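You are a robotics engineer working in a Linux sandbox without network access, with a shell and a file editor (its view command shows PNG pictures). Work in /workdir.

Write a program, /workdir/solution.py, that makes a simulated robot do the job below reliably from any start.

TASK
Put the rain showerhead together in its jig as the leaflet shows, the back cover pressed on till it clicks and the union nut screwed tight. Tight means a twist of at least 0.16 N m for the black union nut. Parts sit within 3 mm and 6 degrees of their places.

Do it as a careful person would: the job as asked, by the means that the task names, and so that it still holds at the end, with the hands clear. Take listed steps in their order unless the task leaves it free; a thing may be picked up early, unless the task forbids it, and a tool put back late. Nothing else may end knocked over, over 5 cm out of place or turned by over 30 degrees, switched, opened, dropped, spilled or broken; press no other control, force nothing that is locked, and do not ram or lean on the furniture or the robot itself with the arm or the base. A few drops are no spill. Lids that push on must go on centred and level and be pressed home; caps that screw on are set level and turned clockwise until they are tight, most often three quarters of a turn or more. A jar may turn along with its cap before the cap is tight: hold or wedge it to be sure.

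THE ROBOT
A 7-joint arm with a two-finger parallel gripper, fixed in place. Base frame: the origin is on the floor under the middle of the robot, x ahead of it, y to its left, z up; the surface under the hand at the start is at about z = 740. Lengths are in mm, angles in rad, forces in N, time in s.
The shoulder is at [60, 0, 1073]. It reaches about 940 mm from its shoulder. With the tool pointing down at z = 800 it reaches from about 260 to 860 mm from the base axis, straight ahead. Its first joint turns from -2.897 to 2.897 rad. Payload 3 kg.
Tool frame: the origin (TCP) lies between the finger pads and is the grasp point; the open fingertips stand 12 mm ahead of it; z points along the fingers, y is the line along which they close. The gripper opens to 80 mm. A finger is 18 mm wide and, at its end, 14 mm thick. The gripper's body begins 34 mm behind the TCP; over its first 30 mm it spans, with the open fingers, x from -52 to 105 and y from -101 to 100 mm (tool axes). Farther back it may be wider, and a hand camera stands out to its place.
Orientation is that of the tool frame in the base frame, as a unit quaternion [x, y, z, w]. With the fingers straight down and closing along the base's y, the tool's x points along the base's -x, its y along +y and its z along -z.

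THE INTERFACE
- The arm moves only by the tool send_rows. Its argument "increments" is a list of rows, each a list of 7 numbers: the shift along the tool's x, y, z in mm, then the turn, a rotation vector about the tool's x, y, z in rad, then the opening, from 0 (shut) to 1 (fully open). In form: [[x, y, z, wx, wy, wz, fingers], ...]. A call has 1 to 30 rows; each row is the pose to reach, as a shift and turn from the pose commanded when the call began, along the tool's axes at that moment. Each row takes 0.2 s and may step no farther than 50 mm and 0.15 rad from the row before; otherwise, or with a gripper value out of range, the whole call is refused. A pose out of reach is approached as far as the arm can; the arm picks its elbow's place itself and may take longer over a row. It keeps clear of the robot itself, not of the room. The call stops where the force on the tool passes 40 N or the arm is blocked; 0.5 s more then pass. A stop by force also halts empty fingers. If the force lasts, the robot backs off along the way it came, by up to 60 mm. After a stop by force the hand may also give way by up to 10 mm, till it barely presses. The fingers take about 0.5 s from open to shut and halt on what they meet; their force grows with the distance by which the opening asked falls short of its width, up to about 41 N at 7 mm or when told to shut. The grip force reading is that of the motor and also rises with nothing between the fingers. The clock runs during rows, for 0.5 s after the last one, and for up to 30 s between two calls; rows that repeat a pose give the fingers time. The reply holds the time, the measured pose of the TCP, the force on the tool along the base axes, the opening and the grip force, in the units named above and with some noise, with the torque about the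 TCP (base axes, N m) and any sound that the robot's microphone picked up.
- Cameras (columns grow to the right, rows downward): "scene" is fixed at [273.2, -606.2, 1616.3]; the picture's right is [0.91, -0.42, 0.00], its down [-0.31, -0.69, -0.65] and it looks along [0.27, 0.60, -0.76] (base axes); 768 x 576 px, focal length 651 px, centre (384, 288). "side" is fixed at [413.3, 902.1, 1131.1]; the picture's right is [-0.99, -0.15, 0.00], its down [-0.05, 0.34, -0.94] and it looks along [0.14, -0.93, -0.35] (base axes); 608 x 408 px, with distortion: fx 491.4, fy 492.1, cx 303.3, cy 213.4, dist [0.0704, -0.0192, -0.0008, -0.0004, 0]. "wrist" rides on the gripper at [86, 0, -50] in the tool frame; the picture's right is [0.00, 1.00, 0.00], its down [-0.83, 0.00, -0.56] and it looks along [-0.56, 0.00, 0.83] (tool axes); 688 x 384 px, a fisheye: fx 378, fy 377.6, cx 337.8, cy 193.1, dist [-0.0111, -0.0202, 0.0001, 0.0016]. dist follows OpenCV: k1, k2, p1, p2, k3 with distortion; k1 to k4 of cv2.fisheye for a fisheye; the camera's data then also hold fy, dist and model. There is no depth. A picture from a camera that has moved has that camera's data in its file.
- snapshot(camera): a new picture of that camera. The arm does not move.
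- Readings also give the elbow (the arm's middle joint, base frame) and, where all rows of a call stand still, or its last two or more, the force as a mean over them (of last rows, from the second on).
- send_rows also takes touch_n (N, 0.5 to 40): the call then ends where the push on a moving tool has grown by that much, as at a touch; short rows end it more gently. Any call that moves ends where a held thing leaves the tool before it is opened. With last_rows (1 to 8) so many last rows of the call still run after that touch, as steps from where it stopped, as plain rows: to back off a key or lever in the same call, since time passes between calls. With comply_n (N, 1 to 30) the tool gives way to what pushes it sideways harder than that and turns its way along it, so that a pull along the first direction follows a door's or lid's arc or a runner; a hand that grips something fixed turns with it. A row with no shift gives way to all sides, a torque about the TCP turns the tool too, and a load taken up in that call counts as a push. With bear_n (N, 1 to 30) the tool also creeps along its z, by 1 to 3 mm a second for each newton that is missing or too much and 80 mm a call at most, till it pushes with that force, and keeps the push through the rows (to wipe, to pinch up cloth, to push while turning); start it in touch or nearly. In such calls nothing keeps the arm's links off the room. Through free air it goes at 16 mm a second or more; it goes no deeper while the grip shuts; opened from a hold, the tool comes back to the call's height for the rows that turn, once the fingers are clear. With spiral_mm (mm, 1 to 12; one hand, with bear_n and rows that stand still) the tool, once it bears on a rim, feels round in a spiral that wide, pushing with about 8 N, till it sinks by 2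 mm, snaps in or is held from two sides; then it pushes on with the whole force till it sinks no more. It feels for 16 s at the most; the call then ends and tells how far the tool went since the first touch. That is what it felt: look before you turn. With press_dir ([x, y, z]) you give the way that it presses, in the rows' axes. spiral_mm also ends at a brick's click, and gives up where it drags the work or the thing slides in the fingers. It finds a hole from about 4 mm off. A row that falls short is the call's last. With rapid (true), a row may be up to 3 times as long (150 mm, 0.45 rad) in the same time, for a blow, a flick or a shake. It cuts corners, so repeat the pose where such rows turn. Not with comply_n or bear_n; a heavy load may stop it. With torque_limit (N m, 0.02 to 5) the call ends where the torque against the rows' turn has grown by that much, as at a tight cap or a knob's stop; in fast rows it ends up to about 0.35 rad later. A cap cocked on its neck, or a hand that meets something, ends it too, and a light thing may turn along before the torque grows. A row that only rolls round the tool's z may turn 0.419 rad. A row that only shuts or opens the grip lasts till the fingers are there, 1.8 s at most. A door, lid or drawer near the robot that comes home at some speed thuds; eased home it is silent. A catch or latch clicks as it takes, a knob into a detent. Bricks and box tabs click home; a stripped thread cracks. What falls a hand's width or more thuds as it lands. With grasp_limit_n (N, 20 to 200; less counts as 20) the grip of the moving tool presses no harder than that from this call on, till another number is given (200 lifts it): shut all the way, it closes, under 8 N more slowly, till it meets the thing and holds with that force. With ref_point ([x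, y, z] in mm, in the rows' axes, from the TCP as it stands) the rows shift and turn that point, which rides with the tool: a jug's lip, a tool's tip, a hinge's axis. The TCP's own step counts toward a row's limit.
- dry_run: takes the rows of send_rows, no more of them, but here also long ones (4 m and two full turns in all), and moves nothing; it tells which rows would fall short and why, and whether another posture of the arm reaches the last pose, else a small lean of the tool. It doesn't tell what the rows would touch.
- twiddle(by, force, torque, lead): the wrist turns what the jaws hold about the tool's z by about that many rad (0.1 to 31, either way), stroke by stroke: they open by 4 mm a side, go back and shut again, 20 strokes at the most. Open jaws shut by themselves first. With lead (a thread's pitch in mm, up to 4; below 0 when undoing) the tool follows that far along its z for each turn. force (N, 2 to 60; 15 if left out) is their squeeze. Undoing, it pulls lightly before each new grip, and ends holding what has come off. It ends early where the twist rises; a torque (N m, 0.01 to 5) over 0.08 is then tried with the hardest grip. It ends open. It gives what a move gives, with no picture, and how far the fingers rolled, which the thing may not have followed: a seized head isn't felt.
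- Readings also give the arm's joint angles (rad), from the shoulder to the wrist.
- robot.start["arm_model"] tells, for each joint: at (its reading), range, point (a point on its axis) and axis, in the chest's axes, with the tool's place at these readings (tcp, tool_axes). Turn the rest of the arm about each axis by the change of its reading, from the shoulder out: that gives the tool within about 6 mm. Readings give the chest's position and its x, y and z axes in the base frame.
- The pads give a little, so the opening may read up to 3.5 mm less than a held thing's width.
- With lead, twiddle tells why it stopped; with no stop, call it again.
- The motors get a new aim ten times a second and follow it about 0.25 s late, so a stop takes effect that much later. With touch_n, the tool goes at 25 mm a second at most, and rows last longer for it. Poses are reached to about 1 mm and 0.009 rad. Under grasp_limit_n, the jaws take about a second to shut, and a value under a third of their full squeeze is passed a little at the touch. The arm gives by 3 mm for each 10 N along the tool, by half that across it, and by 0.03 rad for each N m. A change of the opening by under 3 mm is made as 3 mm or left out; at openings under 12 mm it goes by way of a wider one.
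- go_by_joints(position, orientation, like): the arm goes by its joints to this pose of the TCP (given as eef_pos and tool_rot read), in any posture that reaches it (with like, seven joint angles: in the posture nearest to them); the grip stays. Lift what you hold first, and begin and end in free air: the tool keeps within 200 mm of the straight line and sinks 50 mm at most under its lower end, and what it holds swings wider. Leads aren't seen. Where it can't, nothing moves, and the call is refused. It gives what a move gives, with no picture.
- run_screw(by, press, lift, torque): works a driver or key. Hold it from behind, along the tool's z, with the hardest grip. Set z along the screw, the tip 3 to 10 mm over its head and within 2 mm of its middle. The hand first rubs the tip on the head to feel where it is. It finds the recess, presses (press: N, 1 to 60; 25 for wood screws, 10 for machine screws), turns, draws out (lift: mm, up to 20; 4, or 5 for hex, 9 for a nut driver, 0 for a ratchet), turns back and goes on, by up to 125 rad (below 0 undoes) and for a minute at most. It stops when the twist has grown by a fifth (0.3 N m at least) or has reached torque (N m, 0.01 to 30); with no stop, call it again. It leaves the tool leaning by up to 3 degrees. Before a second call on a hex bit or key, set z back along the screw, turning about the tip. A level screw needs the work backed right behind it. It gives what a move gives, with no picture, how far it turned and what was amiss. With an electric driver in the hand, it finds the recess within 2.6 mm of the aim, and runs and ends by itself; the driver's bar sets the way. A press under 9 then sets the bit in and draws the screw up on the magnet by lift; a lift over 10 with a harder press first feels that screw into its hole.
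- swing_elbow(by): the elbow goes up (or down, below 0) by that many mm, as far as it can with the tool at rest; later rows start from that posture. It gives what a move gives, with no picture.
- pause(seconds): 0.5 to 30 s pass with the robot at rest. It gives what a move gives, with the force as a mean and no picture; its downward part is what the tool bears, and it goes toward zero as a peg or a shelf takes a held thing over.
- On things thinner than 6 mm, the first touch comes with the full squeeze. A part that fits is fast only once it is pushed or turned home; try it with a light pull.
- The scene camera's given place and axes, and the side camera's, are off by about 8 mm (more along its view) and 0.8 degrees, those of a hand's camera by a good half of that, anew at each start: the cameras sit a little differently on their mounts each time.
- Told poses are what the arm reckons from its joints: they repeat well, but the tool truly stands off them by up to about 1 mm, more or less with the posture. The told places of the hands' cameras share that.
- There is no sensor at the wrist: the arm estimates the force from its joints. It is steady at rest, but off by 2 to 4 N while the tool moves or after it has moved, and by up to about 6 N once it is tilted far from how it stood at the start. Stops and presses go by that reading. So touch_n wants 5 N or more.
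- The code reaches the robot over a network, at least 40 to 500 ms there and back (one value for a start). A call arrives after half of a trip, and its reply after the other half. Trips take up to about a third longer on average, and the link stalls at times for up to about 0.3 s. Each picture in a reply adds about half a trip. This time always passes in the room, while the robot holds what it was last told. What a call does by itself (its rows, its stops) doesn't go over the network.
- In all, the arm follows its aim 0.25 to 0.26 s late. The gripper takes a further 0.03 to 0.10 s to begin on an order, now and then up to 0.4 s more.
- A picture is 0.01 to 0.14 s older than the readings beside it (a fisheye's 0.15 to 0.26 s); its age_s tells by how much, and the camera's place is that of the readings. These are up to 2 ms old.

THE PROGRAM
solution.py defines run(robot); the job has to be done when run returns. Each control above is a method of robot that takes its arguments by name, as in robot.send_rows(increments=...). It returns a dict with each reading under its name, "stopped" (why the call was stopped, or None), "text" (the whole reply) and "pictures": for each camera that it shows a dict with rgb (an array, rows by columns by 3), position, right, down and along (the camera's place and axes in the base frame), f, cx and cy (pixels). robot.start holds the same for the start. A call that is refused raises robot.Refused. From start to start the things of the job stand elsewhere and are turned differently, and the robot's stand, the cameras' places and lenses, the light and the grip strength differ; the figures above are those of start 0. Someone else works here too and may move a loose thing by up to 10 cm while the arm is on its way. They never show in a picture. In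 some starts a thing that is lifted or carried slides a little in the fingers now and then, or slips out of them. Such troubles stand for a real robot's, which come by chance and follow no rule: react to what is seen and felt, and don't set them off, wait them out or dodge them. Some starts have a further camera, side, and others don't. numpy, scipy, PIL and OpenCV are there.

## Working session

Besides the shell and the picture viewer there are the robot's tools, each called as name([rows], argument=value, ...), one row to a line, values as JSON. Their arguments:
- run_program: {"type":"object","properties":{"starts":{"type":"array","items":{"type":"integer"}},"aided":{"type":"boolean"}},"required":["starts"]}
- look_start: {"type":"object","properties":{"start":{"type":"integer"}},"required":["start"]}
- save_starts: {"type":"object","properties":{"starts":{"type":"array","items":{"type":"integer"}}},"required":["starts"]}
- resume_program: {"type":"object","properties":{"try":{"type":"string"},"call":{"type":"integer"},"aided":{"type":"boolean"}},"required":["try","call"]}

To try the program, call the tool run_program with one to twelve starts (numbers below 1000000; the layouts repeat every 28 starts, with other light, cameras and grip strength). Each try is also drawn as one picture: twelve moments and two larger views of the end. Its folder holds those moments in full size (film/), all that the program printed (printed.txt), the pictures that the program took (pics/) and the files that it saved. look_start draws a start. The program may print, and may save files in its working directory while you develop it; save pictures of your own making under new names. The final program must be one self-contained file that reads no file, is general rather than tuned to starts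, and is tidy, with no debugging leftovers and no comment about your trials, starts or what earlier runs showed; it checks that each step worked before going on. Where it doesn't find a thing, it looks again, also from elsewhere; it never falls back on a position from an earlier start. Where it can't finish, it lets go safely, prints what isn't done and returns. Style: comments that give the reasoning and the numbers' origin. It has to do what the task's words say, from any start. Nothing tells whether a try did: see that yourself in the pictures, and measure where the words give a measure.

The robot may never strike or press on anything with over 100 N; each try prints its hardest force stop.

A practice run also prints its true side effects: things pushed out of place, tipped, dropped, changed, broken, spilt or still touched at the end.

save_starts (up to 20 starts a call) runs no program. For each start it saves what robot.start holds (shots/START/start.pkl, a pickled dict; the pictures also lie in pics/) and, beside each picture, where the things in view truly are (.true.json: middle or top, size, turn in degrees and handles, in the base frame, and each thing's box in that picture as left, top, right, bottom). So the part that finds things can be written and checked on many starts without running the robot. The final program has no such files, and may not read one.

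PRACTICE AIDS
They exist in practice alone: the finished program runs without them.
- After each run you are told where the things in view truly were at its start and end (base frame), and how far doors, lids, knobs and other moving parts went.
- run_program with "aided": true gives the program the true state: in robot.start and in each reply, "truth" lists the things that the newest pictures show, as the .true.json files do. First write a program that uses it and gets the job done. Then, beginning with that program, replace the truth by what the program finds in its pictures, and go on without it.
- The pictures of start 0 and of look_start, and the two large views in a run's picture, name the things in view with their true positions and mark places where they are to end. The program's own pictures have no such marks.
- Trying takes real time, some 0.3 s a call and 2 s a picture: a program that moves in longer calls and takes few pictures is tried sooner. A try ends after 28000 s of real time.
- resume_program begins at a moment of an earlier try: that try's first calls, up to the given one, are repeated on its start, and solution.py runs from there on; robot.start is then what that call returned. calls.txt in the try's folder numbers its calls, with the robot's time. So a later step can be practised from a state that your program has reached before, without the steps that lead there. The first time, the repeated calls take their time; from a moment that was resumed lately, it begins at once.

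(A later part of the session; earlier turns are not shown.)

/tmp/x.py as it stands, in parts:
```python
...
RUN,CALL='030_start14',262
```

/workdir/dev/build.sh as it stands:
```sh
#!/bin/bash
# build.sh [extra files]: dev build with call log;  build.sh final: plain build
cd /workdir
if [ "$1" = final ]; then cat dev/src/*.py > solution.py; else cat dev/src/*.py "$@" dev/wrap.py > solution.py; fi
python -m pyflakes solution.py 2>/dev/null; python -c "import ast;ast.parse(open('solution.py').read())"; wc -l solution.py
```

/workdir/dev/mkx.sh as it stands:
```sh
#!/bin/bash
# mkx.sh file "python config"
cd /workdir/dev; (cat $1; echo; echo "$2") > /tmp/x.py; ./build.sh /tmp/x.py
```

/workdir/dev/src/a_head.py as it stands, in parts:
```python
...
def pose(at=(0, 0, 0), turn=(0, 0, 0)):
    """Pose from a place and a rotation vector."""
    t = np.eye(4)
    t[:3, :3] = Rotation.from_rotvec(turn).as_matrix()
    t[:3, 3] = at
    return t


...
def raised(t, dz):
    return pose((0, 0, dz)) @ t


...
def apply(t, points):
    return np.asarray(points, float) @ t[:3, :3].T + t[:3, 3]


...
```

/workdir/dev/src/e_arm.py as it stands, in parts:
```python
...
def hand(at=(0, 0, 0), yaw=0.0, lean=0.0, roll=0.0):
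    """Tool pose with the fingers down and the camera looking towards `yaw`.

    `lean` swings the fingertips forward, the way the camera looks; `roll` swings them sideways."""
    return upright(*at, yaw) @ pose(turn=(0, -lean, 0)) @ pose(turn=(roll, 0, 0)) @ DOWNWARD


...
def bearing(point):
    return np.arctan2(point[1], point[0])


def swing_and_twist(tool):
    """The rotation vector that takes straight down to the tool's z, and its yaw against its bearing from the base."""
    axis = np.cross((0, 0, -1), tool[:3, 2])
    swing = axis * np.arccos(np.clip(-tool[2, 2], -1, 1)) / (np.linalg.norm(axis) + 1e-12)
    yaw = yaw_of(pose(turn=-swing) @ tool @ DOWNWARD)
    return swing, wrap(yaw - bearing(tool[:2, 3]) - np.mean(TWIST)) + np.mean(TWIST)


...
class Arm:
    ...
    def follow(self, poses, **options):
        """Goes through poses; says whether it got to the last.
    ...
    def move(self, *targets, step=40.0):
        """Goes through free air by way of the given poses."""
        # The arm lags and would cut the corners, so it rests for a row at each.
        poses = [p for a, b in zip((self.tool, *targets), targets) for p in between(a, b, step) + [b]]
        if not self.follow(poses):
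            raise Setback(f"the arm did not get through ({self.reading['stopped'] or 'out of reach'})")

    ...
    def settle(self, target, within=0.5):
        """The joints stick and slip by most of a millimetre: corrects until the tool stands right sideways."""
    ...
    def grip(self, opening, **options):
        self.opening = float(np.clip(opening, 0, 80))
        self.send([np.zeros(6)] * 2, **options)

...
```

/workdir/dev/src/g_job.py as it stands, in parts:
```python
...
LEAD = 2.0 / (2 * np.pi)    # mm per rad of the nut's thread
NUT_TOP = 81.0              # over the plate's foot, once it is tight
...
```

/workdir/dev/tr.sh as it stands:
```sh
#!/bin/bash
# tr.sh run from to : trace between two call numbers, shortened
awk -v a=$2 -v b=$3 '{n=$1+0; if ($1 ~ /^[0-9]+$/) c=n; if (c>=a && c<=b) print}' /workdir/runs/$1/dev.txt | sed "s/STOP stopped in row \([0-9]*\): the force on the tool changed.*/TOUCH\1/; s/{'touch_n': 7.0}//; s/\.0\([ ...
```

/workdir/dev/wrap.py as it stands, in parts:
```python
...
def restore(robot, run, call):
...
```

run_program(starts=[20,21,22,23,24,25,26,27], aided=true)

```text
start 20: the program ran to its end; ended at 116 s after 49 calls; force stops 0; side effects: none; picture: runs/032_start20/film.png
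truly, at the start (base frame, mm): grey nozzle strip middle [436.0, 143.0, 747.0], turned 75.0 degrees; blue nozzle strip middle [586.0, 480.0, 747.0], turned -111.0 degrees; blue nozzle strip middle [355.0, 335.0, 747.0], turned -100.0 degrees; grey nozzle strip middle [715.0, 418.0, 747.0], turned 115.0 degrees; white water spreader middle [503.0, 653.0, 745.0], turned -174.0 degrees; green flow limiter middle [421.0, 323.0, 746.0], turned -55.0 degrees; red strainer washer middle [599.0, -2.0, 745.0], turned -93.0 degrees; chrome ball joint middle [664.0, 25.0, 762.0], turned -54.0 degrees; shower back cover middle [857.0, -88.0, 766.0], turned 133.0 degrees; black union nut middle [639.0, -154.0, 754.0], turned 43.0 degrees
truly, at the end (base frame, mm): grey nozzle strip middle [436.0, 143.0, 747.0], turned 75.0 degrees; blue nozzle strip middle [586.0, 480.0, 747.0], turned -111.0 degrees; blue nozzle strip middle [355.0, 335.0, 747.0], turned -100.0 degrees; grey nozzle strip middle [715.0, 418.0, 747.0], turned 115.0 degrees; white water spreader middle [503.0, 653.0, 745.0], turned -174.0 degrees; green flow limiter middle [421.0, 323.0, 746.0], turned -55.0 degrees; red strainer washer middle [599.0, -2.0, 745.0], turned -93.0 degrees; chrome ball joint middle [664.0, 25.0, 762.0], turned -54.0 degrees; shower back cover middle [857.0, -88.0, 766.0], turned 133.0 degrees; black union nut middle [639.0, -154.0, 754.0], turned 43.0 degrees; showerhead leaflet middle [918.0, 305.0, 873.0], turned -91.0 degrees; shower face plate middle [643.0, 206.0, 764.0], turned -90.0 degrees
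Setback: the arm did not get through (out of reach).
Setback: the arm did not get through (out of reach).
Setback: the arm did not get through (out of reach).
Setback: the arm did not get through (out of reach).
Setback: the arm did not get through (out of reach).
Setback: the arm did not get through (out of reach).
Stopping: the same step failed six times.
Not done: grey strip 1 in place, blue strip 2 in place, blue strip 3 in place, grey strip 4 in place, spreader in place, back cover in place, flow limiter in place, strainer washer in place, ball joint in place, union nut in place, back cover clicked, union nut tight.

start 21: the program ran to its end; ended at 666 s after 338 calls; force stops 0; side effects: none; picture: runs/032_start21/film.png
truly, at the start (base frame, mm): grey nozzle strip middle [414.0, 36.0, 747.0], turned 107.0 degrees; blue nozzle strip middle [779.0, -1.0, 747.0], turned 92.0 degrees; blue nozzle strip middle [593.0, 114.0, 747.0], turned -67.0 degrees; grey nozzle strip middle [690.0, 144.0, 747.0], turned -108.0 degrees; white water spreader middle [523.0, 317.0, 745.0], turned 178.0 degrees; green flow limiter middle [521.0, -385.0, 746.0], turned -168.0 degrees; red strainer washer middle [494.0, -309.0, 745.0], turned -148.0 degrees; chrome ball joint middle [461.0, -123.0, 762.0], turned 27.0 degrees; shower back cover middle [839.0, -408.0, 766.0], turned -86.0 degrees; black union nut middle [562.0, -282.0, 754.0], turned -14.0 degrees; shower face plate middle [643.0, -94.0, 764.0], turned -90.0 degrees
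truly, at the end (base frame, mm): grey nozzle strip middle [705.0, -94.0, 761.0], turned 90.0 degrees; blue nozzle strip middle [618.0, -94.0, 761.0], turned -90.0 degrees; blue nozzle strip middle [666.0, -93.0, 761.0], turned -90.0 degrees; grey nozzle strip middle [580.0, -94.0, 761.0], turned -90.0 degrees; white water spreader middle [643.0, -94.0, 774.0], turned 90.0 degrees; green flow limiter middle [642.0, -94.0, 792.0], turned -137.0 degrees; red strainer washer middle [642.0, -94.0, 803.0], turned -118.0 degrees; chrome ball joint middle [643.0, -94.0, 830.0], turned 28.0 degrees; shower back cover middle [643.0, -94.0, 788.0], turned -90.0 degrees; black union nut middle [643.0, -94.0, 817.0], turned 1.0 degrees; shower face plate middle [643.0, -94.0, 764.0], turned -90.0 degrees; showerhead leaflet middle [923.0, 7.0, 873.0], turned -87.0 degrees
Setback: the back cover did not click.
Setback: the back cover did not click.
The showerhead is together and its nut is tight.

start 22: the program ran to its end; ended at 648 s after 286 calls; force stops 0; side effects: none; picture: runs/032_start22/film.png
truly, at the start (base frame, mm): grey nozzle strip middle [277.0, 575.0, 747.0], turned -48.0 degrees; blue nozzle strip middle [361.0, 631.0, 747.0], turned -45.0 degrees; blue nozzle strip middle [220.0, 481.0, 747.0], turned 172.0 degrees; grey nozzle strip middle [420.0, 717.0, 747.0], turned 113.0 degrees; white water spreader middle [283.0, 642.0, 745.0], turned 43.0 degrees; green flow limiter middle [732.0, 130.0, 746.0], turned -99.0 degrees; red strainer washer middle [395.0, 410.0, 745.0], turned -137.0 degrees; chrome ball joint middle [539.0, 275.0, 762.0], turned 18.0 degrees; shower back cover middle [836.0, 280.0, 766.0], turned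 -146.0 degrees; black union nut middle [678.0, 385.0, 754.0], turned -89.0 degrees
truly, at the end (base frame, mm): grey nozzle strip middle [566.0, 503.0, 761.0], turned -45.0 degrees; blue nozzle strip middle [504.0, 442.0, 761.0], turned -45.0 degrees; blue nozzle strip middle [538.0, 476.0, 761.0], turned 135.0 degrees; grey nozzle strip middle [476.0, 415.0, 761.0], turned 135.0 degrees; white water spreader middle [521.0, 459.0, 774.0], turned -45.0 degrees; green flow limiter middle [521.0, 459.0, 792.0], turned -66.0 degrees; red strainer washer middle [520.0, 459.0, 803.0], turned -120.0 degrees; chrome ball joint middle [521.0, 459.0, 830.0], turned 37.0 degrees; shower back cover middle [521.0, 459.0, 788.0], turned -135.0 degrees; black union nut middle [521.0, 459.0, 817.0], turned -89.0 degrees; shower face plate middle [521.0, 459.0, 764.0], turned -45.0 degrees; showerhead leaflet middle [698.0, 721.0, 873.0], turned -50.0 degrees
The showerhead is together and its nut is tight.

start 23: the program ran to its end; ended at 628 s after 283 calls; force stops 0; side effects: none; picture: runs/032_start23/film.png
truly, at the start (base frame, mm): grey nozzle strip middle [261.0, 458.0, 747.0], turned -42.0 degrees; blue nozzle strip middle [405.0, 648.0, 747.0], turned -64.0 degrees; blue nozzle strip middle [298.0, 575.0, 747.0], turned -43.0 degrees; grey nozzle strip middle [281.0, 838.0, 747.0], turned 12.0 degrees; white water spreader middle [162.0, 646.0, 745.0], turned -31.0 degrees; green flow limiter middle [788.0, 138.0, 746.0], turned 61.0 degrees; red strainer washer middle [391.0, 380.0, 745.0], turned 47.0 degrees; chrome ball joint middle [658.0, 239.0, 762.0], turned -103.0 degrees; shower back cover middle [845.0, 321.0, 766.0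], turned 95.0 degrees; black union nut middle [659.0, 50.0, 754.0], turned -95.0 degrees; shower face plate middle [521.0, 459.0, 764.0], turned -45.0 degrees
truly, at the end (base frame, mm): grey nozzle strip middle [565.0, 503.0, 761.0], turned -45.0 degrees; blue nozzle strip middle [504.0, 442.0, 761.0], turned -45.0 degrees; blue nozzle strip middle [538.0, 476.0, 761.0], turned -45.0 degrees; grey nozzle strip middle [476.0, 415.0, 761.0], turned 135.0 degrees; white water spreader middle [521.0, 459.0, 774.0], turned -45.0 degrees; green flow limiter middle [521.0, 459.0, 792.0], turned 93.0 degrees; red strainer washer middle [521.0, 459.0, 803.0], turned 62.0 degrees; chrome ball joint middle [521.0, 459.0, 830.0], turned -75.0 degrees; shower back cover middle [521.0, 459.0, 788.0], turned 135.0 degrees; black union nut middle [521.0, 459.0, 817.0], turned -66.0 degrees; shower face plate middle [521.0, 459.0, 764.0], turned -45.0 degrees; showerhead leaflet middle [642.0, 679.0, 873.0], turned -35.0 degrees
The showerhead is together and its nut is tight.

start 24: the program ran to its end; ended at 596 s after 291 calls; force stops 0; side effects: none; picture: runs/032_start24/film.png
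truly, at the start (base frame, mm): grey nozzle strip middle [628.0, 389.0, 747.0], turned 3.0 degrees; blue nozzle strip middle [586.0, 131.0, 747.0], turned 17.0 degrees; blue nozzle strip middle [449.0, -55.0, 747.0], turned 71.0 degrees; grey nozzle strip middle [727.0, 156.0, 747.0], turned -99.0 degrees; white water spreader middle [417.0, 200.0, 745.0], turned -125.0 degrees; green flow limiter middle [582.0, 37.0, 746.0], turned -108.0 degrees; red strainer washer middle [648.0, -490.0, 745.0], turned 161.0 degrees; chrome ball joint middle [770.0, -150.0, 762.0], turned -134.0 degrees; shower back cover middle [818.0, -389.0, 766.0], turned 10.0 degrees; black union nut middle [487.0, -494.0, 754.0], turned -13.0 degrees; shower face plate middle [643.0, -94.0, 764.0], turned -90.0 degrees; showerhead leaflet middle [928.0, 41.0, 873.0], turned -95.0 degrees
truly, at the end (base frame, mm): grey nozzle strip middle [705.0, -93.0, 761.0], turned 90.0 degrees; blue nozzle strip middle [618.0, -94.0, 761.0], turned 90.0 degrees; blue nozzle strip middle [667.0, -94.0, 761.0], turned 90.0 degrees; grey nozzle strip middle [580.0, -94.0, 761.0], turned -90.0 degrees; white water spreader middle [642.0, -93.0, 774.0], turned -90.0 degrees; green flow limiter middle [642.0, -93.0, 792.0], turned 177.0 degrees; red strainer washer middle [643.0, -93.0, 803.0], turned -170.0 degrees; chrome ball joint middle [643.0, -93.0, 830.0], turned -133.0 degrees; shower back cover middle [643.0, -94.0, 788.0], turned 0.0 degrees; black union nut middle [643.0, -94.0, 817.0], turned 30.0 degrees; shower face plate middle [643.0, -94.0, 764.0], turned -90.0 degrees; showerhead leaflet middle [928.0, 41.0, 873.0], turned -95.0 degrees
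The showerhead is together and its nut is tight.

start 25: the program ran to its end; ended at 579 s after 293 calls; force stops 0; side effects: none; picture: runs/032_start25/film.png
truly, at the start (base frame, mm): grey nozzle strip middle [460.0, -310.0, 747.0], turned -137.0 degrees; blue nozzle strip middle [526.0, -404.0, 747.0], turned -77.0 degrees; blue nozzle strip middle [304.0, -282.0, 747.0], turned 107.0 degrees; grey nozzle strip middle [626.0, -507.0, 747.0], turned -130.0 degrees; white water spreader middle [725.0, -323.0, 745.0], turned -67.0 degrees; green flow limiter middle [81.0, -734.0, 746.0], turned 167.0 degrees; red strainer washer middle [218.0, -483.0, 745.0], turned -163.0 degrees; chrome ball joint middle [309.0, -402.0, 762.0], turned -23.0 degrees; shower back cover middle [259.0, -782.0, 766.0], turned -176.0 degrees; black union nut middle [156.0, -589.0, 754.0], turned 1.0 degrees; shower face plate middle [388.0, -521.0, 764.0], turned -135.0 degrees
truly, at the end (base frame, mm): grey nozzle strip middle [433.0, -566.0, 761.0], turned -135.0 degrees; blue nozzle strip middle [406.0, -539.0, 761.0], turned 45.0 degrees; blue nozzle strip middle [372.0, -505.0, 761.0], turned -135.0 degrees; grey nozzle strip middle [344.0, -477.0, 761.0], turned 45.0 degrees; white water spreader middle [389.0, -521.0, 774.0], turned -135.0 degrees; green flow limiter middle [389.0, -521.0, 792.0], turned -163.0 degrees; red strainer washer middle [388.0, -521.0, 803.0], turned -144.0 degrees; chrome ball joint middle [389.0, -521.0, 830.0], turned -22.0 degrees; shower back cover middle [388.0, -521.0, 788.0], turned -135.0 degrees; black union nut middle [388.0, -521.0, 817.0], turned 27.0 degrees; shower face plate middle [388.0, -521.0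, 764.0], turned -135.0 degrees; showerhead leaflet middle [660.0, -674.0, 873.0], turned -137.0 degrees
Setback: the blue strip 3 is not in the hand.
The showerhead is together and its nut is tight.

start 26: the program ran to its end; ended at 572 s after 286 calls; force stops 0; side effects: none; picture: runs/032_start26/film.png
truly, at the start (base frame, mm): grey nozzle strip middle [617.0, 348.0, 747.0], turned -95.0 degrees; blue nozzle strip middle [809.0, 427.0, 747.0], turned -82.0 degrees; blue nozzle strip middle [677.0, 470.0, 747.0], turned 172.0 degrees; grey nozzle strip middle [759.0, 241.0, 747.0], turned 104.0 degrees; white water spreader middle [441.0, 247.0, 745.0], turned -143.0 degrees; green flow limiter middle [470.0, 73.0, 746.0], turned -158.0 degrees; red strainer washer middle [577.0, -397.0, 745.0], turned 81.0 degrees; chrome ball joint middle [564.0, -152.0, 762.0], turned -144.0 degrees; shower back cover middle [765.0, -305.0, 766.0], turned 118.0 degrees; black union nut middle [461.0, -67.0, 754.0], turned -79.0 degrees; shower face plate middle [643.0, 56.0, 764.0], turned -90.0 degrees
truly, at the end (base frame, mm): grey nozzle strip middle [706.0, 57.0, 761.0], turned -90.0 degrees; blue nozzle strip middle [619.0, 57.0, 761.0], turned -90.0 degrees; blue nozzle strip middle [667.0, 57.0, 761.0], turned -90.0 degrees; grey nozzle strip middle [579.0, 57.0, 761.0], turned 90.0 degrees; white water spreader middle [642.0, 57.0, 774.0], turned 90.0 degrees; green flow limiter middle [642.0, 57.0, 792.0], turned -159.0 degrees; red strainer washer middle [642.0, 57.0, 803.0], turned 126.0 degrees; chrome ball joint middle [642.0, 57.0, 830.0], turned -133.0 degrees; shower back cover middle [643.0, 56.0, 788.0], turned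 90.0 degrees; black union nut middle [643.0, 56.0, 817.0], turned -63.0 degrees; shower face plate middle [643.0, 56.0, 764.0], turned -90.0 degrees; showerhead leaflet middle [963.0, 65.0, 873.0], turned -90.0 degrees
The showerhead is together and its nut is tight.

start 27: the program ran to its end; ended at 560 s after 286 calls; force stops 0; side effects: none; picture: runs/032_start27/film.png
truly, at the start (base frame, mm): grey nozzle strip middle [456.0, -81.0, 747.0], turned 53.0 degrees; blue nozzle strip middle [726.0, 264.0, 747.0], turned -39.0 degrees; blue nozzle strip middle [586.0, 127.0, 747.0], turned -87.0 degrees; grey nozzle strip middle [713.0, 96.0, 747.0], turned -3.0 degrees; white water spreader middle [434.0, 142.0, 745.0], turned -2.0 degrees; green flow limiter middle [596.0, -233.0, 746.0], turned -176.0 degrees; red strainer washer middle [619.0, -334.0, 745.0], turned -104.0 degrees; chrome ball joint middle [652.0, -277.0, 762.0], turned -59.0 degrees; shower back cover middle [834.0, -381.0, 766.0], turned -61.0 degrees; black union nut middle [494.0, -333.0, 754.0], turned 124.0 degrees
truly, at the end (base frame, mm): grey nozzle strip middle [706.0, -94.0, 761.0], turned 89.0 degrees; blue nozzle strip middle [619.0, -94.0, 761.0], turned 90.0 degrees; blue nozzle strip middle [667.0, -94.0, 761.0], turned -90.0 degrees; grey nozzle strip middle [580.0, -94.0, 761.0], turned 90.0 degrees; white water spreader middle [643.0, -94.0, 774.0], turned -91.0 degrees; green flow limiter middle [643.0, -94.0, 792.0], turned 113.0 degrees; red strainer washer middle [643.0, -94.0, 803.0], turned -101.0 degrees; chrome ball joint middle [643.0, -94.0, 830.0], turned -30.0 degrees; shower back cover middle [643.0, -94.0, 788.0],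 turned 0.0 degrees; black union nut middle [643.0, -94.0, 817.0], turned 150.0 degrees; shower face plate middle [643.0, -94.0, 764.0], turned -90.0 degrees; showerhead leaflet middle [938.0, -5.0, 873.0], turned -88.0 degrees
The showerhead is together and its nut is tight.
```

```bash
cd /workdir/dev; python rep.py 032
```

```text
032_start20 F (3, 28) click [] spirals [] nut [] [] j3 0.72 heard [] gbj 1
    low 
     31 t=95 move<travel<look_from n=11  p=[711.7, 408.0, 1100.3] F=[-0.5, ; 31 SETBACK in take: the arm did not get through (out of reach); 31 recover; 33 t=97 recover<attempt<assemble n=2  p=[710.4, 407.2, 1103.9] F=[-0.9; 34 t=98 move<travel<look_from n=12  p=[710.3, 408.0, 1103.5] F=[0.1, 0; 34 SETBACK in take: the arm did not get through (out of reach); 34 recover; 36 t=101 recover<attempt<assemble n=2  p=[709.3, 407.6, 1108.3] F=[0.9; 37 t=102 move<travel<look_from n=12  p=[709.6, 407.5, 1108.1] F=[0.3, ; 37 SETBACK in take: the arm did not get through (out of reach); 37 recover; 39 t=104 recover<attempt<assemble n=2  p=[708.0, 407.0, 1111.4] F=[-1.; 40 t=106 move<travel<look_from n=12  p=[708.2, 407.1, 1110.8] F=[0.5, ; 40 SETBACK in take: the arm did not get through (out of reach); 40 recover; 42 t=108 recover<attempt<assemble n=2  p=[707.5, 406.9, 1114.0] F=[-0.; 43 t=109 move<travel<look_from n=12  p=[706.6, 407.9, 1114.4] F=[-0.4,; 43 SETBACK in take: the arm did not get through (out of reach); 43 recover; 45 t=112 recover<attempt<assemble n=2  p=[705.1, 407.1, 1121.3] F=[-0.; 46 t=113 move<travel<look_from n=12  p=[705.2, 407.0, 1121.3] F=[0.0, ; 46 SETBACK in take: the arm did not get through (out of reach); 46 recover; 48 t=115 recover<withdraw<run n=2  p=[703.8, 407.6, 1123.5] F=[-0.4, 0
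032_start21 F (7, 307) click [25, 24, 24] spirals [] nut ['0.1'] [(272, 17), (325, 10), (332, 12)] j3 0.79 heard [(163, 'pop'), (179, 'pop')] gbj 1
    low follow:0.62@231chrome check_:0.74@143shower measur:0.59@110 inspec:0.52@264black
     34 slide_clear blue strip 3; 42 slide_clear blue strip 3; 164 recover; 180 recover
032_start22 F (8, 268) click [24] spirals [] nut ['0.3'] [(275, 3), (280, 3)] j3 0.90 heard [] gbj 0
    low follow:0.59@188chrome check_:0.75@75grey measur:0.6@169 inspec:0.64@186red
032_start23 F (6, 243) click [21] spirals [158, 193] nut ['-0.4'] [(270, 3), (277, 10)] j3 1.14 heard [] gbj 0
    low follow:0.56@181chrome check_:0.69@39grey measur:0.61@88 inspec:0.49@214black
032_start24 F (12, 258) click [25] spirals [198] nut ['0.1'] [(265, 19), (277, 10), (285, 2)] j3 1.11 heard [] gbj 1
    low follow:0.7@188chrome check_:0.8@113white measur:0.64@169 inspec:0.57@186red
032_start25 F (9, 269) click [18] spirals [] nut ['0.5'] [(280, 10), (287, 5)] j3 1.22 heard [] gbj 0
    low follow:0.65@199chrome check_:0.85@108blue measur:0.64@181 inspec:0.41@230black
     90 SETBACK in take: the blue strip 3 is not in the hand; 90 recover; 92 track_down blue strip 3; 94 examine blue strip 3
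032_start26 F (10, 199) click [27] spirals [78, 199] nut ['1.2'] [(275, 3), (280, 3)] j3 0.61 heard [] gbj 0
    low follow:0.65@187chrome check_:0.8@39blue measur:0.58@93 inspec:0.55@222black
032_start27 F (10, 193) click [25] spirals [112, 193] nut ['0.6'] [(274, 3), (280, 3)] j3 1.25 heard [] gbj 0
    low follow:0.56@182chrome check_:0.82@54grey measur:0.58@89 inspec:0.52@216black
```

```bash
cd /workdir/dev; ./tr.sh 032_start21 143 196 150 | sed 's/press<press_cover//' | grep -v "travel" | cut -c1-140; cat > x4.py <<'E'

def run(robot):
    job = restore(robot, RUN, CALL); arm = job.arm
    def nut():
        r = robot.snapshot(camera="scene")
        t = [t for t in r['truth'] if 'nut' in t['name']]
        return t and (t[0]['yaw'], t[0]['centre'][2])
    print(nut())
    axis = apply(job.plate, (0, 0, NUT_TOP - 7))
    for lim in (.35, .45, .5, .5, .6, .7, .85):
        tool = hand(axis, bearing(axis) + 0.5)
        arm.grip(54); arm.move(raised(tool, arm.tool[2, 3] - tool[2, 3])); arm.settle(tool); arm.grip(0)
        free = arm.follow([tool @ pose((0, 0, LEAD * a), (0, 0, a)) for a in np.arange(.025, .5, .025)], torque_limit=lim)
        print(lim, free, round(.5 - swing_and_twist(arm.tool)[1], 3), arm.reading['moment'], arm.reading['grip_force'], arm.reading.get('heard'), nut())
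    arm.grip(54)
E
./mkx.sh x4.py "RUN,CALL='030_start15',265"
```

```text
 143 FIT check_grip s=0.74 d=[-0.1 0.1 -0.1 0.1 0.0 -0.3] est [643.6,-92.3,815.4] true shower [644,-94,816] -90.0 0 [788,843]
 143 FIT check_grip s=0.73 d=[-0.1 0.1 2.9 0.1 0.0 -0.3] est [643.6,-92.3,815.4] true shower [644,-94,816] -90.0 0 [788,843]
 143 FIT check_grip s=0.73 d=[-0.1 0.1 -0.1 0.1 0.0 -0.3] est [643.6,-92.3,815.4] true shower [644,-94,816] -90.0 0 [788,843]
 144 t=291 move<settle<sink_to n=2 p=[644,-94.5,814] F=[0.9,1.4,-2.1] w=32.5/43.5 
 145 t=293 lower<sink_to<put n=5 p=[644.1,-94.4,808.3] F=[0.8,2.5,-1.4] w=32.5/43.9 TOUCH5
 146 t=294 grip<let_go<put n=2 p=[644.1,-94.5,808.2] F=[1.1,2.6,-1.4] w=42.4/0.1 
 147 t=296 move<let_go<put n=5 p=[643.8,-94.7,868] F=[1.5,1.7,-1.1] w=42.4/0.1 
147 inspect back cover
 149 FIT measure_head s=0.00 d=[0.0 0.0 0.0 0.0 0.0 0] 
 149 FIT inspect s=0.85 d=[0.3 -0.2 1.0 0.0 0.0 0.2] est [643.6,-93.4,788.5] true shower [644,-95,789] -90.0 0 [762,815]
 seated [-0.2 -0.3 11.5 0.0 0.0 -89.8]
 151 t=302 move<settle<press_cover n=2 p=[643.3,-93.6,832.3] F=[0.3,2.6,1.5] w=0.0/34.0 
 152 t=303 move<settle<press_cover n=2 p=[643.9,-94.6,832.3] F=[0.3,3.7,0.8] w=0.0/33.5 
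 153 t=305 lower<press_cover n=5 p=[644,-94.6,827.5] F=[0.2,1.4,2.3] w=0.0/33.9 TOUCH5
 154 t=306  n=3 p=[643.9,-94.2,827.3] F=[-0.1,2.2,5.2] w=0.0/34.2 
 155 t=307  n=3 p=[643.5,-94.1,827.2] F=[1.4,2.6,6.5] w=0.0/34.3 
 156 t=308  n=3 p=[644,-94.2,827.2] F=[-1.1,4.4,10.4] w=0.0/34.3 
 157 t=310  n=3 p=[643.7,-94,827.2] F=[0.9,2.5,12.2] w=0.0/34.3 
 158 t=311  n=3 p=[643.6,-93.9,827.2] F=[0.7,2.3,14] w=0.0/34.2 
 159 t=312  n=3 p=[643.7,-93.9,827.1] F=[-0.4,2.6,18.1] w=0.0/33.6 
 160 t=314  n=3 p=[643.6,-93.8,827.1] F=[0,1.2,19.5] w=0.0/34.1 
 161 t=315  n=3 p=[643.4,-93.5,826.9] F=[0.1,2.4,23] w=0.0/34.0 
 162 t=316  n=3 p=[643.4,-93.5,826.7] F=[-0.5,1.6,25.3] w=0.0/34.2 snap 
 163 t=318  n=5 p=[643.8,-94.3,827.2] F=[1.7,3.4,3.9] w=0.0/33.3 pop 
 164 t=319 move<press_cover n=2 p=[644,-94,857.2] F=[-0.5,3.4,-0.5] w=0.0/33.7 
164 recover
 165 t=320 grip<recover n=2 p=[644,-94.1,857] F=[-0.6,3.4,-0.5] w=6.1/0.0 
 166 t=321 recover<assemble n=2 p=[643.6,-94.7,907.3] F=[0.5,4,-1] w=6.1/0.1 
 168 t=324 move<settle<press_cover n=2 p=[644.2,-94.1,832.3] F=[-1.5,1.9,1.1] w=0.0/33.6 
 169 t=326 lower<press_cover n=5 p=[644.6,-94.2,827.4] F=[-0.4,2.3,1.9] w=0.0/34.1 TOUCH5
 170 t=327  n=3 p=[644.2,-94.5,827.4] F=[1,3.2,4.5] w=0.0/33.7 
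 171 t=328  n=3 p=[644.2,-94.3,827.3] F=[0.7,1.9,6.5] w=0.0/33.9 
 172 t=330  n=3 p=[644.4,-94,827.3] F=[0.3,2,8.3] w=0.0/33.8 
 173 t=331  n=3 p=[644.7,-94,827.3] F=[-1.9,3.7,11.9] w=0.0/33.6 
 174 t=332  n=3 p=[644.8,-94.1,827.2] F=[-2.9,3.5,13.9] w=0.0/33.8 
 175 t=334  n=3 p=[644.4,-94,827.2] F=[-0.5,3.2,18.4] w=0.0/34.0 
 176 t=335  n=3 p=[643.9,-93.8,827.2] F=[0.1,2.1,20.3] w=0.0/33.9 
 177 t=336  n=3 p=[644,-93.8,826.9] F=[-1.7,3.5,24] w=0.0/33.9 
 178 t=337  n=3 p=[643.9,-93.8,826.7] F=[1.7,2.3,24] w=0.0/34.0 snap 
 179 t=339  n=5 p=[644,-93.8,827.5] F=[-0.2,0.8,2.5] w=0.0/33.6 pop 
 180 t=340 move<press_cover n=2 p=[643.6,-94.1,857.3] F=[-0.9,3.7,-0.3] w=0.0/33.8 
180 recover
 181 t=341 grip<recover n=2 p=[643.7,-94,857.3] F=[-0.8,3.7,-0.3] w=6.1/0.1 
 182 t=342 recover<assemble n=2 p=[643.5,-94.4,906.4] F=[2.3,2.9,0.5] w=6.1/0.0 
 184 t=346 move<settle<press_cover n=2 p=[643.3,-94.7,832.2] F=[0.9,2.9,1.6] w=0.0/34.1 
 185 t=348 lower<press_cover n=5 p=[643.4,-94.7,827.3] F=[2.4,2.1,1.4] w=0.0/34.1 TOUCH5
 186 t=349  n=3 p=[643.1,-94.4,827.3] F=[1.1,0.9,4.7] w=0.0/34.0 
 187 t=350  n=3 p=[642.8,-94.3,827.2] F=[2.3,1.7,6.3] w=0.0/34.1 
 188 t=351  n=3 p=[642.7,-94.4,827.1] F=[1.6,1.9,10.3] w=0.0/34.2 
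 189 t=352  n=3 p=[642.9,-94.3,827.1] F=[1.3,2.1,12.3] w=0.0/34.8 
 190 t=354  n=3 p=[642.8,-94.5,827.1] F=[1.8,2.7,13.9] w=0.0/33.9 
 191 t=355  n=3 p=[642.6,-94.5,827] F=[1.7,1.9,17.5] w=0.0/33.9 
 192 t=356  n=3 p=[642.7,-94.4,827] F=[1.4,2,19.5] w=0.0/34.3 
 193 t=358  n=3 p=[642.5,-94.4,826.7] F=[1.6,1.5,23.4] w=0.0/34.1 
 194 t=359  n=3 p=[642.8,-94.7,826.2] F=[2.2,2.8,23.5] w=0.0/34.7 snap 
 195 t=360  n=5 p=[643.7,-93.9,827.1] F=[0.8,2.4,1] w=0.0/33.5 
 196 t=361 move<press_cover n=2 p=[644.1,-94.1,857.1] F=[0.6,2.5,1.3] w=0.0/34.2 
196 take flow limiter
196 plan flow limiter
 plan: part [520.6 -383.6 740.0 0.0 0.0 -15] grasp [0.0 0.0 17.0 0.0 0.0 0] twist 0.37 reach 196
1586 solution.py
```

resume_program(try="030_start15", call=265, aided=true)

```text
start 15: the program ran to its end; ended at 636 s after 38 calls; force stops 0; side effects: none; picture: runs/033_start15/film.png
truly, at the start (base frame, mm): grey nozzle strip middle [200.0, 569.0, 747.0], turned -125.0 degrees; blue nozzle strip middle [356.0, 555.0, 747.0], turned -130.0 degrees; blue nozzle strip middle [448.0, 700.0, 747.0], turned 132.0 degrees; grey nozzle strip middle [347.0, 331.0, 747.0], turned -77.0 degrees; white water spreader middle [188.0, 720.0, 745.0], turned -88.0 degrees; green flow limiter middle [617.0, 348.0, 746.0], turned 145.0 degrees; red strainer washer middle [464.0, 345.0, 745.0], turned 118.0 degrees; chrome ball joint middle [750.0, 145.0, 762.0], turned -109.0 degrees; shower back cover middle [839.0, 384.0, 766.0], turned -70.0 degrees; black union nut middle [529.0, 80.0, 754.0], turned 50.0 degrees; shower face plate middle [521.0, 459.0, 764.0], turned -45.0 degrees
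truly, at the end (base frame, mm): grey nozzle strip middle [477.0, 414.0, 761.0], turned -45.0 degrees; blue nozzle strip middle [538.0, 476.0, 761.0], turned -45.0 degrees; blue nozzle strip middle [504.0, 442.0, 761.0], turned 135.0 degrees; grey nozzle strip middle [566.0, 503.0, 761.0], turned -45.0 degrees; white water spreader middle [521.0, 459.0, 774.0], turned 135.0 degrees; green flow limiter middle [522.0, 458.0, 792.0], turned 85.0 degrees; red strainer washer middle [522.0, 459.0, 803.0], turned 129.0 degrees; chrome ball joint middle [522.0, 459.0, 830.0], turned -79.0 degrees; shower back cover middle [521.0, 459.0, 788.0], turned -45.0 degrees; black union nut middle [521.0, 459.0, 817.0], turned 75.0 degrees; shower face plate middle [521.0, 459.0, 764.0], turned -45.0 degrees; showerhead leaflet middle [646.0, 756.0, 873.0], turned -40.0 degrees
(83.0, 817.0)
0.35 False 0.08 [0.04, 0.06, 0.05] 27.3 None (79.0, 817.0)
0.45 False 0.085 [-0.11, 0.08, 0.12] 27.4 None (75.0, 817.0)
0.5 False 0.187 [-0.08, 0.07, 0.07] 25.9 None (75.0, 817.0)
0.5 False 0.031 [0.0, 0.15, 0.09] 27.8 None (74.0, 817.0)
0.6 False 0.19 [-0.08, 0.11, 0.28] 24.7 None (74.0, 817.0)
0.7 False 0.2 [-0.03, 0.03, 0.04] 25.3 None (75.0, 817.0)
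0.85 False 0.225 [0.04, 0.28, 0.18] 25.5 None (75.0, 817.0)
```

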